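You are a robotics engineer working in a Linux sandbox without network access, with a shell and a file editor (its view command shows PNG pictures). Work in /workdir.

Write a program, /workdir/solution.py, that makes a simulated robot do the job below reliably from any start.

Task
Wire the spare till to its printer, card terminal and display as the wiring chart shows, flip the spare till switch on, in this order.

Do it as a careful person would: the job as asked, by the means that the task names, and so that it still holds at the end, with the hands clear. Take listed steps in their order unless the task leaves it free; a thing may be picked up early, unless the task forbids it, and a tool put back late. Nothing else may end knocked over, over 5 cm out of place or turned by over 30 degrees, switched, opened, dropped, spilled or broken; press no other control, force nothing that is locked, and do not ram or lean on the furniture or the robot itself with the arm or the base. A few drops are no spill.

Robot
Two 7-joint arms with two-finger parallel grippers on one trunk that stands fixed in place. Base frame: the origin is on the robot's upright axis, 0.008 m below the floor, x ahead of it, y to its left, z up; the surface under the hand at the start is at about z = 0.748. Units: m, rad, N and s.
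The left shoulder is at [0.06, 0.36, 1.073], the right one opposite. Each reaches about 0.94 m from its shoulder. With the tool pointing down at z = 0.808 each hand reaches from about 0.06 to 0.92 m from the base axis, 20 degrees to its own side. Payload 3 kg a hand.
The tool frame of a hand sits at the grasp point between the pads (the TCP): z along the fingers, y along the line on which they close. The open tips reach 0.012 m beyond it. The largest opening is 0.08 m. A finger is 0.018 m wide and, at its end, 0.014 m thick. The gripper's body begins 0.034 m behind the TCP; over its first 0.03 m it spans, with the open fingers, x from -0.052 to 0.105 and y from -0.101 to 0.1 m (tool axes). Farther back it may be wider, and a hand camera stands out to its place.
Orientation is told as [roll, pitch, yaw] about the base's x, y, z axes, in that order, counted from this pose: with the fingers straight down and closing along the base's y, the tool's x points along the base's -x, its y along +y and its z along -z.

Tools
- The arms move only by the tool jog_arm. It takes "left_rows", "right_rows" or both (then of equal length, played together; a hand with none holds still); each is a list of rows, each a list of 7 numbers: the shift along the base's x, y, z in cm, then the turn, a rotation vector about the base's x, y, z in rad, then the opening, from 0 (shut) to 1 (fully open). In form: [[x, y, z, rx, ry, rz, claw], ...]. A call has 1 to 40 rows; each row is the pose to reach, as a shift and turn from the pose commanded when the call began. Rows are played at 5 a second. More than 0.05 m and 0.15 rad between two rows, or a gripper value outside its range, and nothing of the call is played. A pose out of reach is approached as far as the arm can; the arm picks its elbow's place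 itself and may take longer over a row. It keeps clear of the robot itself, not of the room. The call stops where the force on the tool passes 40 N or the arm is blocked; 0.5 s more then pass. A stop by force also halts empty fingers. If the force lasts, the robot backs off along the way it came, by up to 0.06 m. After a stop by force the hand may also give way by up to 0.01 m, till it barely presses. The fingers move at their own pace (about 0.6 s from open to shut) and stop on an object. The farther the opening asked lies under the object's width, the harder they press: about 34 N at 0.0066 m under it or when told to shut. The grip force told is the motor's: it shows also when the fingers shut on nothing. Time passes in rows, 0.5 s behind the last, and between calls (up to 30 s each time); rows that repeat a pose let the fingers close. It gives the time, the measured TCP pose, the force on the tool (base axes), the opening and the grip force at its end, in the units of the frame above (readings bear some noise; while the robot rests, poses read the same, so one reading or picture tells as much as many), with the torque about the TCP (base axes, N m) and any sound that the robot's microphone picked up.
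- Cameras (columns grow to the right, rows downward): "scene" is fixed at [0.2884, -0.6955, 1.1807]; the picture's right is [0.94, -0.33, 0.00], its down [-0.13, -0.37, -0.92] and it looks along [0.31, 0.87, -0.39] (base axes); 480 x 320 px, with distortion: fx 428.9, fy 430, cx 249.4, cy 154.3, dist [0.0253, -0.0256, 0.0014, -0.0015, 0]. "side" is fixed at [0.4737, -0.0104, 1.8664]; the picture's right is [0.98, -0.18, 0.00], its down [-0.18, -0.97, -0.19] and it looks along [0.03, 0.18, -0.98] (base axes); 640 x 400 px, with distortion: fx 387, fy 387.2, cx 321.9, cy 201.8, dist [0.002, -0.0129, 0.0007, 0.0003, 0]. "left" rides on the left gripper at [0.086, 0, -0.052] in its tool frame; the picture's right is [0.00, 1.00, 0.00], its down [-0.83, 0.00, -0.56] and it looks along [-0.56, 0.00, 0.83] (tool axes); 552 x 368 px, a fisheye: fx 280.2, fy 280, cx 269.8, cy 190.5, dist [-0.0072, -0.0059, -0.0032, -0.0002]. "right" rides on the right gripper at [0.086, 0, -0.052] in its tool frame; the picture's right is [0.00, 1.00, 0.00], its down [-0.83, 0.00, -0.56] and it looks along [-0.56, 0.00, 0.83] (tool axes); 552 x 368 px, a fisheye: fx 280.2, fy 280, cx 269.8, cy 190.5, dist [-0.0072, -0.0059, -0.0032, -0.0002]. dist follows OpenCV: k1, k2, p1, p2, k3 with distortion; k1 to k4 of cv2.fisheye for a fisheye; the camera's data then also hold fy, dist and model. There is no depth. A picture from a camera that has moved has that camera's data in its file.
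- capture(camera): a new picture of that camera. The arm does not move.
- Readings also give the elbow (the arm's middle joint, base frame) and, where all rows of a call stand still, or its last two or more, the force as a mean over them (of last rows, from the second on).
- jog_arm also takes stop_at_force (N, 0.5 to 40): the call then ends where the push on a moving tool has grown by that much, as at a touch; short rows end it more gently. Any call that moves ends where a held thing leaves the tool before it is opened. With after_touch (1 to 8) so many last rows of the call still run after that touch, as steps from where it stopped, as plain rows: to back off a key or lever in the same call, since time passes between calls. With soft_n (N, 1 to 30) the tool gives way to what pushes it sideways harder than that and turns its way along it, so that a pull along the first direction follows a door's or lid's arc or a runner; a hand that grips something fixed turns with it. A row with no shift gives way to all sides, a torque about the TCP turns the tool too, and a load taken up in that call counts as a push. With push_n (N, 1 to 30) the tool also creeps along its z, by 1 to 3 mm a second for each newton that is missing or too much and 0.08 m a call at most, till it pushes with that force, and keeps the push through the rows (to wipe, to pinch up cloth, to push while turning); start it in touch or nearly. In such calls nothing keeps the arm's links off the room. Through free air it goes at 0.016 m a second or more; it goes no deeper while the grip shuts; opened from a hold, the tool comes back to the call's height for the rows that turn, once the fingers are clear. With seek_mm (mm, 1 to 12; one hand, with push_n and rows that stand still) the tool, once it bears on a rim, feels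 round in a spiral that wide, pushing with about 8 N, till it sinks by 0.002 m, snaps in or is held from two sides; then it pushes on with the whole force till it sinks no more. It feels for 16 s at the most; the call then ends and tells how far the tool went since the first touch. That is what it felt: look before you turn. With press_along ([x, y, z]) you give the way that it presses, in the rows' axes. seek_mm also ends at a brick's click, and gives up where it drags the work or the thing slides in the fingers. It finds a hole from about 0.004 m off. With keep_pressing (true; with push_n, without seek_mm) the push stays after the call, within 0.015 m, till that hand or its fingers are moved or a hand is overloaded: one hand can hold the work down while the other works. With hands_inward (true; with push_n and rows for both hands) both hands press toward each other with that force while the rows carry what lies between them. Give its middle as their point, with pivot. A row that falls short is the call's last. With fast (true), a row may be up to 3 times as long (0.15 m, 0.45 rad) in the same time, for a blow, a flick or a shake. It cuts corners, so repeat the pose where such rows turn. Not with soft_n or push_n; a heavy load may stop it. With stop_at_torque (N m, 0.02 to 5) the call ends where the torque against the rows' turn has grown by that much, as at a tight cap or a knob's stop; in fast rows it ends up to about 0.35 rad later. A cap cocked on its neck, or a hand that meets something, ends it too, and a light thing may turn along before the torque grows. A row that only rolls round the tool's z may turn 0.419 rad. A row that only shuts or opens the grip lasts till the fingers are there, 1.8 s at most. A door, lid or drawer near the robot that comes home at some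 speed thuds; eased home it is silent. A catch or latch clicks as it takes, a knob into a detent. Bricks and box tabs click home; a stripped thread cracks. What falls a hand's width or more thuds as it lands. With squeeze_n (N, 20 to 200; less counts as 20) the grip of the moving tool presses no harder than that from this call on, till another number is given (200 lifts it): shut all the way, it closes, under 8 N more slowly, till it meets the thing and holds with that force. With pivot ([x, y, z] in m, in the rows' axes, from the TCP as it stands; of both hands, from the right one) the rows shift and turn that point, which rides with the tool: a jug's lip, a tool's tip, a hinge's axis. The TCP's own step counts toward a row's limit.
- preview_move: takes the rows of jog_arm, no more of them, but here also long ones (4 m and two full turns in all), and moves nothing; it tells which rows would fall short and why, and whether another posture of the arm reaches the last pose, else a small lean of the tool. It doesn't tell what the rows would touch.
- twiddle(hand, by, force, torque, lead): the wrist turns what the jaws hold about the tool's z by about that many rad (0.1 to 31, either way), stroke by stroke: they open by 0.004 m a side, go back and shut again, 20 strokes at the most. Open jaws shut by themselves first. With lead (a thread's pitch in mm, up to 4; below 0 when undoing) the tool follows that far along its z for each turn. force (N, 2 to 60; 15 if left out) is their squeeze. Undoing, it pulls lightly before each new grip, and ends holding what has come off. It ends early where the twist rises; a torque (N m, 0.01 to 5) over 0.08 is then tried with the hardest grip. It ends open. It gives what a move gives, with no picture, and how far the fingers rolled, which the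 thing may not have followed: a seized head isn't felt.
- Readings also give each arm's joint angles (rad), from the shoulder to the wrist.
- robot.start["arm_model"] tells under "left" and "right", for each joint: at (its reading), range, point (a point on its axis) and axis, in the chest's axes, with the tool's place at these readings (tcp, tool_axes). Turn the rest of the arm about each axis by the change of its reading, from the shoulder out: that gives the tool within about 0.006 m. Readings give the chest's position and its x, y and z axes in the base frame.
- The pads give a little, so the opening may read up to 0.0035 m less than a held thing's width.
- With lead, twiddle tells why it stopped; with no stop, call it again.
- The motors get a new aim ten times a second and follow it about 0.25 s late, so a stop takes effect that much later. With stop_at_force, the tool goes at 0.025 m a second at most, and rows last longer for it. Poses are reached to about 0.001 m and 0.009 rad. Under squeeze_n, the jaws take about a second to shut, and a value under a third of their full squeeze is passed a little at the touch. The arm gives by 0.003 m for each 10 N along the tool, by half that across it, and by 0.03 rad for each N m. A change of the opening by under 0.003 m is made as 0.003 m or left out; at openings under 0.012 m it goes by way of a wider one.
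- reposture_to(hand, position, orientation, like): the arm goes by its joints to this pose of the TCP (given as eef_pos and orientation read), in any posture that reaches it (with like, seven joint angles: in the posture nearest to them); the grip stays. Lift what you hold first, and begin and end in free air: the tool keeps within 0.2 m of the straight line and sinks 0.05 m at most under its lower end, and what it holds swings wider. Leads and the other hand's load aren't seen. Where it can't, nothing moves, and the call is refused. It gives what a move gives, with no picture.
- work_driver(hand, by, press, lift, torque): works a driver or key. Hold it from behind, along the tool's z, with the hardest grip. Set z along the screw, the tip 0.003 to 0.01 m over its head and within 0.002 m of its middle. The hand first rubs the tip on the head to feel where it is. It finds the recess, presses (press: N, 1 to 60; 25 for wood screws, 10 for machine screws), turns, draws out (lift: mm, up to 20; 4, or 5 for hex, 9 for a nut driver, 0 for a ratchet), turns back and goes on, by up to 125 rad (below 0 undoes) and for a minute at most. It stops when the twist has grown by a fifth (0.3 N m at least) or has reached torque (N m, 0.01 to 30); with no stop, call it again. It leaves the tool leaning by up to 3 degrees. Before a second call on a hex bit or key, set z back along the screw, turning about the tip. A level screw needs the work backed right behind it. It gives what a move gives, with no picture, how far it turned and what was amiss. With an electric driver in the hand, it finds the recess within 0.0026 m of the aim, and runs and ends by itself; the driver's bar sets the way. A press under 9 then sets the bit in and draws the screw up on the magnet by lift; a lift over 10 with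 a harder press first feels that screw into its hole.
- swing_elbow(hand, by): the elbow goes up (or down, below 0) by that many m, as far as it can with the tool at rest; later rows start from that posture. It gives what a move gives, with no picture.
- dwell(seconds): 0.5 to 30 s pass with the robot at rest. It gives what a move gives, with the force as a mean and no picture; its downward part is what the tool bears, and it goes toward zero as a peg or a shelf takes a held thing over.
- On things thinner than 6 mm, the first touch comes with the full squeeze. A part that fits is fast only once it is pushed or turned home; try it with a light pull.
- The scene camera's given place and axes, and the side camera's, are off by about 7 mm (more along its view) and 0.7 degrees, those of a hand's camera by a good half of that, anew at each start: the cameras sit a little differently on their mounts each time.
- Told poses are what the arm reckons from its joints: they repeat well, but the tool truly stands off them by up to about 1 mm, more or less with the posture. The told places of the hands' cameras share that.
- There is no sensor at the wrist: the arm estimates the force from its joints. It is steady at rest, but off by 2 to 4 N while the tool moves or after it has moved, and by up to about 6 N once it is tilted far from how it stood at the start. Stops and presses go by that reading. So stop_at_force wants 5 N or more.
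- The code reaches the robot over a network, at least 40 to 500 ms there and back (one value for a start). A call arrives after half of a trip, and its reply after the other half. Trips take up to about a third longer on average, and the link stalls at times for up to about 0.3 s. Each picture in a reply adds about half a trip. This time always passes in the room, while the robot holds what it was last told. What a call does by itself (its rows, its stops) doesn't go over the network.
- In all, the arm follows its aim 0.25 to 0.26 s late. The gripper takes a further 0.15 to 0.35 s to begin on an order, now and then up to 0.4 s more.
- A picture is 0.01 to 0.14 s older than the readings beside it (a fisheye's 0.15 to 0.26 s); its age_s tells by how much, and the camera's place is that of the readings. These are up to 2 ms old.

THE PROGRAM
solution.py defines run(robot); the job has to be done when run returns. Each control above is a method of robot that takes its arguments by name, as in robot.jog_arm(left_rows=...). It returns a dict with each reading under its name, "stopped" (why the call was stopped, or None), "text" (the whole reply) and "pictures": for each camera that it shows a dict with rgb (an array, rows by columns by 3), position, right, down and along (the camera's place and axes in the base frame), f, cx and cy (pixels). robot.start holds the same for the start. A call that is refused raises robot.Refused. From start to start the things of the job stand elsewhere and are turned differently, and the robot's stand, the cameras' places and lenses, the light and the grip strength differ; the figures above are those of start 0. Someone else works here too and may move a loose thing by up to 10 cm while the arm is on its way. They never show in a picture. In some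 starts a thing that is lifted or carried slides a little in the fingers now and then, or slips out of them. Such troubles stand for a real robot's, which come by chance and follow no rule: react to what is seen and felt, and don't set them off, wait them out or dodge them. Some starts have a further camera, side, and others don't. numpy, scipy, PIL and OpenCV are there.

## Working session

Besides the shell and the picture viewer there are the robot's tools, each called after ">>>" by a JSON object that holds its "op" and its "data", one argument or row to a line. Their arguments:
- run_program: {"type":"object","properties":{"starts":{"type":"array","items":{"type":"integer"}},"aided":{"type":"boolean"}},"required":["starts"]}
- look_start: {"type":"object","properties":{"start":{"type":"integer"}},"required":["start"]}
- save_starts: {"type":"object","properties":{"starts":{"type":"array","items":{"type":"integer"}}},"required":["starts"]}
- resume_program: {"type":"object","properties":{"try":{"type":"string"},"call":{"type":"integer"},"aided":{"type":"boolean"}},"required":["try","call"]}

Start 0 reads:
time: 0.0
left_eef_pos: [0.5314, 0.4072, 1.122]
left_orientation: [0.0, 0.0, 0.0]
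left_wrist_force: [0.0, 0.0, 0.0]
left_moment: [0.0, 0.0, 0.0]
left_gripper_width: 0.0799
left_grip_force: 0.1
left_joint angles: [-0.068, -0.258, -0.028, 2.22, -0.009, 1.178, -0.093]
left_elbow: [0.059, 0.3621, 1.3998]
right_eef_pos: [0.5448, -0.1689, 1.0721]
right_orientation: [0.0, 0.0, 0.002]
right_wrist_force: [0.0, 0.0, 0.0]
right_moment: [0.0, 0.0, 0.0]
right_gripper_width: 0.0799
right_grip_force: 0.0
right_joint angles: [0.286, -0.079, 0.087, 2.159, 0.007, 1.061, 0.368]
right_elbow: [0.113, -0.3371, 1.3941]
chest position: [-0.0001, -0.0001, 1.073]
chest axes: [[1.0, 0.0001, 0.0], [-0.0001, 1.0, 0.0], [0.0, 0.0, 1.0]]
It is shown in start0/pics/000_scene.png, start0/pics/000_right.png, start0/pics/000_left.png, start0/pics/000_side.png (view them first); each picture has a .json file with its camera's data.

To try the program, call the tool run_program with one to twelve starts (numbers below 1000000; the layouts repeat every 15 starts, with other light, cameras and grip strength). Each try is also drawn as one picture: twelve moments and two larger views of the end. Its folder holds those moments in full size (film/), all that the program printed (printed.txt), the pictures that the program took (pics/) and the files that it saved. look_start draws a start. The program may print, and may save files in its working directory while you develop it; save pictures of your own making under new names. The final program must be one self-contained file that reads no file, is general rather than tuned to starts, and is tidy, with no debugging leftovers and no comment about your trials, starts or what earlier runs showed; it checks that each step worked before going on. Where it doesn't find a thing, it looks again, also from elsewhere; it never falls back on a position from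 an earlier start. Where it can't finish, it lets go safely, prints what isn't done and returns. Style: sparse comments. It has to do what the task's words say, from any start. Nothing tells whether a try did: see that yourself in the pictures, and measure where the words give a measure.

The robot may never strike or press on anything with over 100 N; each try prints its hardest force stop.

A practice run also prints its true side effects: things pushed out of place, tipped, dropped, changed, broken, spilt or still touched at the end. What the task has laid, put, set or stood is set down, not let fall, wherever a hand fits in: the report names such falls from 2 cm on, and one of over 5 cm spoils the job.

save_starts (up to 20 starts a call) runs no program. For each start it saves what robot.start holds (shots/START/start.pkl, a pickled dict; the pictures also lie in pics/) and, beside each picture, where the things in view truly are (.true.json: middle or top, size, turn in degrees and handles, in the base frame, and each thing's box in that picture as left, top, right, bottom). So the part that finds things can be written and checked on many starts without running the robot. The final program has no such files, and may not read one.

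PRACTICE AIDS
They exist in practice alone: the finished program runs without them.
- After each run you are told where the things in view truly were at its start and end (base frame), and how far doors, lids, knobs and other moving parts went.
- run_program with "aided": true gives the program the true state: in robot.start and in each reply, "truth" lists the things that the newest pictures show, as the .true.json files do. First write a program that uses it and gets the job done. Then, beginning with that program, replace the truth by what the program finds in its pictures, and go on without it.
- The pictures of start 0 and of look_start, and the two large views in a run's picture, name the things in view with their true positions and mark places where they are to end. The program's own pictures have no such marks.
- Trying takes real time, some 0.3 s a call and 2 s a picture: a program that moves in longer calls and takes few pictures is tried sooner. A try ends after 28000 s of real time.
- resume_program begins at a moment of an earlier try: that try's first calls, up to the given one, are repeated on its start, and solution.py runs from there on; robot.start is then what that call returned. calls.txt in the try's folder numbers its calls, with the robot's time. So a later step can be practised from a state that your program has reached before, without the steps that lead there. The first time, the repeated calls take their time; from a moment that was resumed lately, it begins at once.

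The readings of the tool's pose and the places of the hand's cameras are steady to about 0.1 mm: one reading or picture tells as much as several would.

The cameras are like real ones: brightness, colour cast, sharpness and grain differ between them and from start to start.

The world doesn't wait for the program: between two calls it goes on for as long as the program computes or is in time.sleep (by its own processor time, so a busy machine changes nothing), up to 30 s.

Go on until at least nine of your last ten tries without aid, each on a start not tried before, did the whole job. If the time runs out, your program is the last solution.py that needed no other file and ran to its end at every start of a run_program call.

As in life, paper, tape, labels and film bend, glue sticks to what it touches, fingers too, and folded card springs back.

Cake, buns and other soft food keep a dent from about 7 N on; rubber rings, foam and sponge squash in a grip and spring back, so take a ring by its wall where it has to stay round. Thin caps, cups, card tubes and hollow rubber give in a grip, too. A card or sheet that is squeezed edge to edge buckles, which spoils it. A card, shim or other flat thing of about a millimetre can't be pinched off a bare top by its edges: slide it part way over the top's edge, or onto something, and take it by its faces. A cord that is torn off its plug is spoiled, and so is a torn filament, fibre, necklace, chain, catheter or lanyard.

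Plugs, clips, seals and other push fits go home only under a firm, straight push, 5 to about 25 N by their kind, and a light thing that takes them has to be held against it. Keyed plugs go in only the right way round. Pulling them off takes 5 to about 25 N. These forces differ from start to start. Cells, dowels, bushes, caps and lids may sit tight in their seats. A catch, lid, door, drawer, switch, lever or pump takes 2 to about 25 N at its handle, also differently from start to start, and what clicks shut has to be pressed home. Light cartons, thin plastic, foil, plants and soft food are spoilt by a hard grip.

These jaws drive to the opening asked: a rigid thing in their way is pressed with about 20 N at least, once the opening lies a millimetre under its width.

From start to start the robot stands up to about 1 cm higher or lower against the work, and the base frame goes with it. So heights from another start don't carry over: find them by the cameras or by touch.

```bash
cd /workdir; ls -laR . | head -50; for f in start0/pics/*.json; do echo $f; cat $f; echo; done; nproc; python3 -V
```

```text
.:
total 16
drwxr-xr-x  4 agent agent 4096 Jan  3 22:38 .
drwxr-xr-x 22 root  root  4096 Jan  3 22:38 ..
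drwxr-xr-x  2 agent agent 4096 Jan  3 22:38 pics
drwxr-xr-x  3 agent agent 4096 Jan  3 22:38 start0

./pics:
total 8
drwxr-xr-x 2 agent agent 4096 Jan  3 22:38 .
drwxr-xr-x 4 agent agent 4096 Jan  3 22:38 ..

./start0:
total 12
drwxr-xr-x 3 agent agent 4096 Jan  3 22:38 .
drwxr-xr-x 4 agent agent 4096 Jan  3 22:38 ..
drwxr-xr-x 2 agent agent 4096 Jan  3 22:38 pics

./start0/pics:
total 1200
drwxr-xr-x 2 agent agent   4096 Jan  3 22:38 .
drwxr-xr-x 3 agent agent   4096 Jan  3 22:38 ..
-rw-r--r-- 1 agent agent    269 Jan  1  1970 000_left.json
-rw-r--r-- 1 agent agent 303723 Jan  1  1970 000_left.png
-rw-r--r-- 1 agent agent    275 Jan  1  1970 000_right.json
-rw-r--r-- 1 agent agent 246604 Jan  1  1970 000_right.png
-rw-r--r-- 1 agent agent    277 Jan  1  1970 000_scene.json
-rw-r--r-- 1 agent agent 220545 Jan  1  1970 000_scene.png
-rw-r--r-- 1 agent agent    274 Jan  1  1970 000_side.json
-rw-r--r-- 1 agent agent 424185 Jan  1  1970 000_side.png
start0/pics/000_left.json
{"position": [0.4456, 0.4068, 1.1746], "right": [-0.0003, 1.0, 0.0], "down": [0.8265, 0.0002, 0.563], "along": [0.563, 0.0002, -0.8265], "f": 280.2, "cx": 269.8, "cy": 190.5, "fy": 280.0, "dist": [-0.0072, -0.0059, -0.0032, -0.0002], "model": "fisheye", "age_s": 0.194}
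start0/pics/000_right.json
{"position": [0.4577, -0.1683, 1.1236], "right": [-0.0009, 1.0, -0.0004], "down": [0.8267, 0.0009, 0.5626], "along": [0.5626, 0.0002, -0.8267], "f": 280.2, "cx": 269.8, "cy": 190.5, "fy": 280.0, "dist": [-0.0072, -0.0059, -0.0032, -0.0002], "model": "fisheye", "age_s": 0.24}
start0/pics/000_scene.json
{"position": [0.2884, -0.6955, 1.1807], "right": [0.9423, -0.3349, 0.0], "down": [-0.1313, -0.3694, -0.9199], "along": [0.3081, 0.8668, -0.3921], "f": 428.9, "cx": 249.4, "cy": 154.3, "fy": 430.0, "dist": [0.0253, -0.0256, 0.0014, -0.0015, 0], "model": "radial", "age_s": 0.04}
start0/pics/000_side.json
{"position": [0.4737, -0.0104, 1.8664], "right": [0.9833, -0.1822, 0.0], "down": [-0.179, -0.9658, -0.1878], "along": [0.0342, 0.1847, -0.9822], "f": 387.0, "cx": 321.9, "cy": 201.8, "fy": 387.2, "dist": [0.002, -0.0129, 0.0007, 0.0003, 0], "model": "radial", "age_s": 0.02}
2
Python 3.13.15
```

View /workdir/start0/pics/000_scene.png

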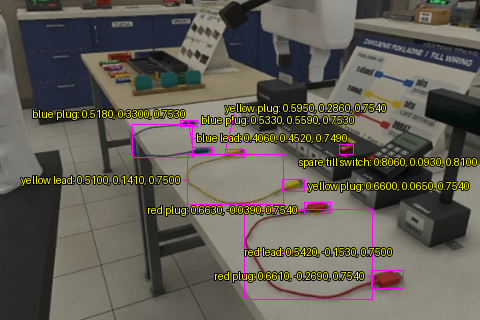

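View /workdir/start0/pics/000_side.png

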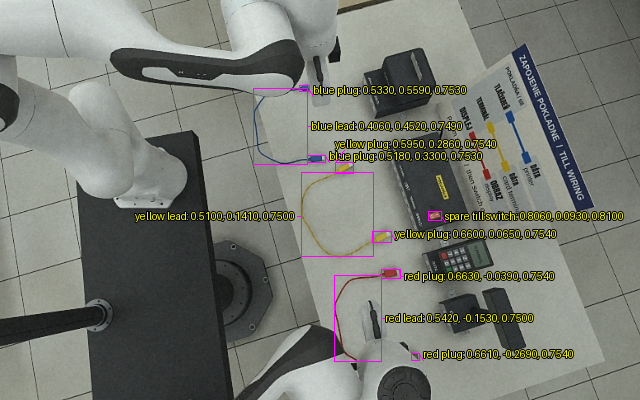

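View /workdir/start0/pics/000_left.png

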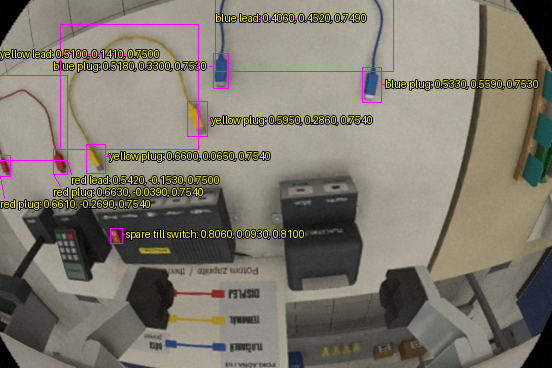

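View /workdir/start0/pics/000_right.png

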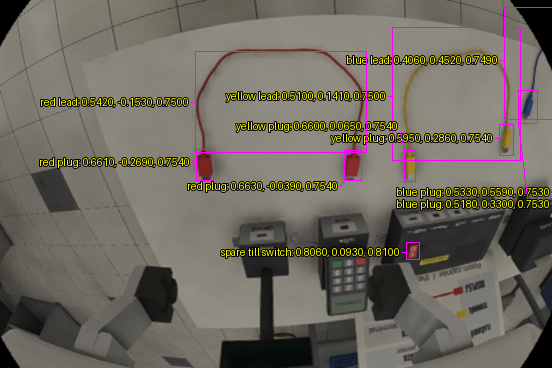

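>>> {"op": "save_starts", "data": {
  "starts": [0,1,2,3,4,5,6,7,8,9,10,11,12,13,14,15,16,17,18,19]
}}

```text
shots/0: start.pkl, pics/000_scene.true.json, pics/000_right.true.json, pics/000_left.true.json, pics/000_side.true.json
shots/1: start.pkl, pics/000_scene.true.json, pics/000_right.true.json, pics/000_left.true.json, pics/000_side.true.json
shots/2: start.pkl, pics/000_scene.true.json, pics/000_right.true.json, pics/000_left.true.json, pics/000_side.true.json
shots/3: start.pkl, pics/000_scene.true.json, pics/000_right.true.json, pics/000_left.true.json, pics/000_side.true.json
shots/4: start.pkl, pics/000_scene.true.json, pics/000_right.true.json, pics/000_left.true.json, pics/000_side.true.json
shots/5: start.pkl, pics/000_scene.true.json, pics/000_right.true.json, pics/000_left.true.json, pics/000_side.true.json
shots/6: start.pkl, pics/000_scene.true.json, pics/000_right.true.json, pics/000_left.true.json, pics/000_side.true.json
shots/7: start.pkl, pics/000_scene.true.json, pics/000_right.true.json, pics/000_left.true.json, pics/000_side.true.json
shots/8: start.pkl, pics/000_scene.true.json, pics/000_right.true.json, pics/000_left.true.json, pics/000_side.true.json
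shots/9: start.pkl, pics/000_scene.true.json, pics/000_right.true.json, pics/000_left.true.json, pics/000_side.true.json
shots/10: start.pkl, pics/000_scene.true.json, pics/000_right.true.json, pics/000_left.true.json, pics/000_side.true.json
shots/11: start.pkl, pics/000_scene.true.json, pics/000_right.true.json, pics/000_left.true.json, pics/000_side.true.json
shots/12: start.pkl, pics/000_scene.true.json, pics/000_right.true.json, pics/000_left.true.json, pics/000_side.true.json
shots/13: start.pkl, pics/000_scene.true.json, pics/000_right.true.json, pics/000_left.true.json, pics/000_side.true.json
shots/14: start.pkl, pics/000_scene.true.json, pics/000_right.true.json, pics/000_left.true.json, pics/000_side.true.json
shots/15: start.pkl, pics/000_scene.true.json, pics/000_right.true.json, pics/000_left.true.json, pics/000_side.true.json
shots/16: start.pkl, pics/000_scene.true.json, pics/000_right.true.json, pics/000_left.true.json, pics/000_side.true.json
shots/17: start.pkl, pics/000_scene.true.json, pics/000_right.true.json, pics/000_left.true.json, pics/000_side.true.json
shots/18: start.pkl, pics/000_scene.true.json, pics/000_right.true.json, pics/000_left.true.json, pics/000_side.true.json
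shots/19: start.pkl, pics/000_scene.true.json, pics/000_right.true.json, pics/000_left.true.json, pics/000_side.true.json
```

```bash
cd /workdir; ls shots/0 shots/0/pics; cat shots/0/pics/000_side.true.json; echo; python3 -c "
import pickle
d=pickle.load(open('shots/0/start.pkl','rb'))
for k,v in d.items():
    if k=='pictures':
        for c,p in v.items(): print(c,{a:(b if a!='rgb' else b.shape) for a,b in p.items()})
    else: print(k,v)
"; pip list 2>/dev/null
```

```text
shots/0:
pics
start.pkl

shots/0/pics:
000_left.json
000_left.png
000_left.true.json
000_right.json
000_right.png
000_right.true.json
000_scene.json
000_scene.png
000_scene.true.json
000_side.json
000_side.png
000_side.true.json
{"time_s": 0.0, "things": [{"name": "blue lead", "centre": [0.406, 0.452, 0.749], "corners": [[0.509, 0.561, 0.753], [0.393, 0.551, 0.751], [0.361, 0.377, 0.747], [0.494, 0.331, 0.753]], "top_z": 0.753, "box": [253, 88, 307, 164]}, {"name": "blue plug", "centre": [0.533, 0.559, 0.753], "size": [0.017, 0.011, 0.053], "yaw": -94.0, "tilt": 90, "foot_top_z": [0.748, 0.759], "box": [299, 85, 309, 91]}, {"name": "blue plug", "centre": [0.518, 0.33, 0.753], "size": [0.017, 0.011, 0.053], "yaw": -94.0, "tilt": 90, "foot_top_z": [0.748, 0.759], "box": [307, 155, 325, 162]}, {"name": "yellow lead", "centre": [0.51, 0.141, 0.75], "corners": [[0.634, 0.057, 0.754], [0.569, 0.278, 0.754], [0.461, 0.226, 0.75], [0.509, 0.042, 0.75]], "top_z": 0.754, "box": [301, 172, 373, 256]}, {"name": "yellow plug", "centre": [0.595, 0.286, 0.754], "size": [0.015, 0.013, 0.057], "yaw": -74.0, "tilt": 90, "foot_top_z": [0.748, 0.761], "box": [335, 162, 353, 173]}, {"name": "yellow plug", "centre": [0.66, 0.065, 0.754], "size": [0.015, 0.013, 0.057], "yaw": -74.0, "tilt": 90, "foot_top_z": [0.748, 0.761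], "box": [372, 231, 391, 242]}, {"name": "red lead", "centre": [0.542, -0.153, 0.75], "corners": [[0.638, -0.038, 0.754], [0.527, -0.052, 0.75], [0.501, -0.231, 0.75], [0.637, -0.268, 0.754]], "top_z": 0.754, "box": [334, 275, 381, 361]}, {"name": "red plug", "centre": [0.663, -0.039, 0.754], "size": [0.021, 0.012, 0.053], "yaw": -90.0, "tilt": 90, "foot_top_z": [0.748, 0.76], "box": [381, 269, 400, 278]}, {"name": "red plug", "centre": [0.661, -0.269, 0.754], "size": [0.021, 0.012, 0.053], "yaw": -90.0, "tilt": 90, "foot_top_z": [0.748, 0.76], "box": [411, 353, 419, 360]}, {"name": "spare till switch", "centre": [0.806, 0.093, 0.81], "handles": [[0.805, 0.092, 0.815]], "moves": "turns", "axis": [-0.11, 0.99, 0.0], "pivot": [0.806, 0.093, 0.808], "now": -12.0, "shut_open": [-12.0, 12.0], "box": [428, 211, 441, 220]}]}
stopped None
text time: 0.0
left_eef_pos: [0.5314, 0.4072, 1.122]
left_orientation: [0.0, 0.0, 0.0]
left_wrist_force: [0.0, 0.0, 0.0]
left_moment: [0.0, 0.0, 0.0]
left_gripper_width: 0.0799
left_grip_force: 0.1
left_joint angles: [-0.068, -0.258, -0.028, 2.22, -0.009, 1.178, -0.093]
left_elbow: [0.059, 0.3621, 1.3998]
right_eef_pos: [0.5448, -0.1689, 1.0721]
right_orientation: [0.0, 0.0, 0.002]
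right_wrist_force: [0.0, 0.0, 0.0]
right_moment: [0.0, 0.0, 0.0]
right_gripper_width: 0.0799
right_grip_force: 0.0
right_joint angles: [0.286, -0.079, 0.087, 2.159, 0.007, 1.061, 0.368]
right_elbow: [0.113, -0.3371, 1.3941]
chest position: [-0.0001, -0.0001, 1.073]
chest axes: [[1.0, 0.0001, 0.0], [-0.0001, 1.0, 0.0], [0.0, 0.0, 1.0]]
time 0.0
left_eef_pos [0.5314, 0.4072, 1.122]
left_orientation [0.0, 0.0, 0.0]
left_wrist_force [0.0, 0.0, 0.0]
left_moment [0.0, 0.0, 0.0]
left_gripper_width 0.0799
left_grip_force 0.1
left_joint angles [-0.068, -0.258, -0.028, 2.22, -0.009, 1.178, -0.093]
left_elbow [0.059, 0.3621, 1.3998]
right_eef_pos [0.5448, -0.1689, 1.0721]
right_orientation [0.0, 0.0, 0.002]
right_wrist_force [0.0, 0.0, 0.0]
right_moment [0.0, 0.0, 0.0]
right_gripper_width 0.0799
right_grip_force 0.0
right_joint angles [0.286, -0.079, 0.087, 2.159, 0.007, 1.061, 0.368]
right_elbow [0.113, -0.3371, 1.3941]
chest position [-0.0001, -0.0001, 1.073]
chest axes [[1.0, 0.0001, 0.0], [-0.0001, 1.0, 0.0], [0.0, 0.0, 1.0]]
scene {'position': array([ 0.2884, -0.6955,  1.1807]), 'right': array([ 0.9423, -0.3349,  0.    ]), 'down': array([-0.1313, -0.3694, -0.9199]), 'along': array([ 0.3081,  0.8668, -0.3921]), 'f': 428.9, 'cx': 249.4, 'cy': 154.3, 'fy': 430.0, 'dist': array([ 0.0253, -0.0256,  0.0014, -0.0015,  0.    ]), 'model': 'radial', 'age_s': 0.04, 'rgb': (320, 480, 3)}
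right {'position': array([ 0.4577, -0.1683,  1.1236]), 'right': array([-9.e-04,  1.e+00, -4.e-04]), 'down': array([0.8267, 0.0009, 0.5626]), 'along': array([ 5.626e-01,  2.000e-04, -8.267e-01]), 'f': 280.2, 'cx': 269.8, 'cy': 190.5, 'fy': 280.0, 'dist': array([-0.0072, -0.0059, -0.0032, -0.0002]), 'model': 'fisheye', 'age_s': 0.24, 'rgb': (368, 552, 3)}
left {'position': array([0.4456, 0.4068, 1.1746]), 'right': array([-3.e-04,  1.e+00,  0.e+00]), 'down': array([8.265e-01, 2.000e-04, 5.630e-01]), 'along': array([ 5.630e-01,  2.000e-04, -8.265e-01]), 'f': 280.2, 'cx': 269.8, 'cy': 190.5, 'fy': 280.0, 'dist': array([-0.0072, -0.0059, -0.0032, -0.0002]), 'model': 'fisheye', 'age_s': 0.194, 'rgb': (368, 552, 3)}
side {'position': array([ 0.4737, -0.0104,  1.8664]), 'right': array([ 0.9833, -0.1822,  0.    ]), 'down': array([-0.179 , -0.9658, -0.1878]), 'along': array([ 0.0342,  0.1847, -0.9822]), 'f': 387.0, 'cx': 321.9, 'cy': 201.8, 'fy': 387.2, 'dist': array([ 0.002 , -0.0129,  0.0007,  0.0003,  0.    ]), 'model': 'radial', 'age_s': 0.02, 'rgb': (400, 640, 3)}
arm_model {'left': {'at': [-0.06877, -0.25761, -0.02845, 2.22076, -0.00838, 1.17775, -0.09285], 'range': [[-2.86234, 2.86234], [-1.72788, 1.72788], [-2.86234, 2.86234], [0.10472, 3.03687], [-2.86234, 2.86234], [-0.57596, 3.12414], [-3.64774, 2.07694]], 'point': [[0.06, 0.36, 0.0], [0.06, 0.36, 0.0], [-0.0203, 0.3545, 0.3056], [0.0591, 0.3623, 0.3266], [0.4437, 0.399, 0.256], [0.4437, 0.399, 0.256], [0.5314, 0.4072, 0.149]], 'axis': [[0.0, 0.0, -1.0], [-0.0688, 0.9976, 0.0], [0.2542, 0.0175, -0.967], [-0.0962, 0.9953, -0.0073], [-0.92, -0.0862, 0.3824], [-0.0931, 0.9957, 0.0005], [-0.0007, -0.0005, 1.0]], 'slides': [False, False, False, False, False, False, False], 'tcp': [0.5314, 0.4073, 0.049], 'tool_axes': [[-1.0,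 -0.0004, -0.0006], [-0.0004, 1.0, 0.0005], [0.0007, 0.0005, -1.0]]}, 'right': {'at': [0.28641, -0.07871, 0.08727, 2.15862, 0.00768, 1.06133, 0.36879], 'range': [[-2.86234, 2.86234], [-1.72788, 1.72788], [-2.86234, 2.86234], [0.10472, 3.03687], [-2.86234, 2.86234], [-0.57596, 3.12414], [-3.64774, 2.07694]], 'point': [[0.06, -0.36, 0.0], [0.06, -0.36, 0.0], [0.0362, -0.367, 0.315], [0.1127, -0.337, 0.3215], [0.4626, -0.2007, 0.2062], [0.4626, -0.2007, 0.2062], [0.5447, -0.1689, 0.0992]], 'axis': [[0.0, 0.0, 1.0], [-0.2825, 0.9593, 0.0], [-0.0754, -0.0222, 0.9969], [-0.3648, 0.9311, -0.0069], [0.8141, 0.3154, -0.4877], [-0.3613, 0.9324, -0.0001], [0.0001, -0.0001, -1.0]], 'slides': [False, False, False, False, False, False, False], 'tcp': [0.5447, -0.169, -0.0008], 'tool_axes': [[-1.0, -0.0009, -0.0001], [-0.0009, 1.0, -0.0001], [0.0001, -0.0001, -1.0]]}}
```

```bash
cd /workdir; mkdir -p v; cat > mont.py <<'E'
import sys,cv2,numpy as np
def mont(files,out,cols=3,scale=1.0):
    ims=[cv2.imread(f) if isinstance(f,str) else f for f in files]
    if scale!=1: ims=[cv2.resize(i,None,fx=scale,fy=scale,interpolation=cv2.INTER_CUBIC if scale>1 else cv2.INTER_AREA) for i in ims]
    h=max(i.shape[0] for i in ims);w=max(i.shape[1] for i in ims)
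    rows=(len(ims)+cols-1)//cols
    M=np.zeros((rows*h,cols*w,3),np.uint8)
    for k,i in enumerate(ims):
        M[k//cols*h:k//cols*h+i.shape[0],k%cols*w:k%cols*w+i.shape[1]]=i
    cv2.imwrite(out,M)
if __name__=='__main__':
    mont(sys.argv[4:],sys.argv[1],int(sys.argv[2]),float(sys.argv[3]))
E
python3 mont.py v/a.png 3 1 shots/{0,1,2,3,4,5,6,7,8}/pics/000_side.png;python3 mont.py v/b.png 3 1 shots/{9,10,11,12,13,14,15,16,17}/pics/000_side.png
```

```text
(no output)
```

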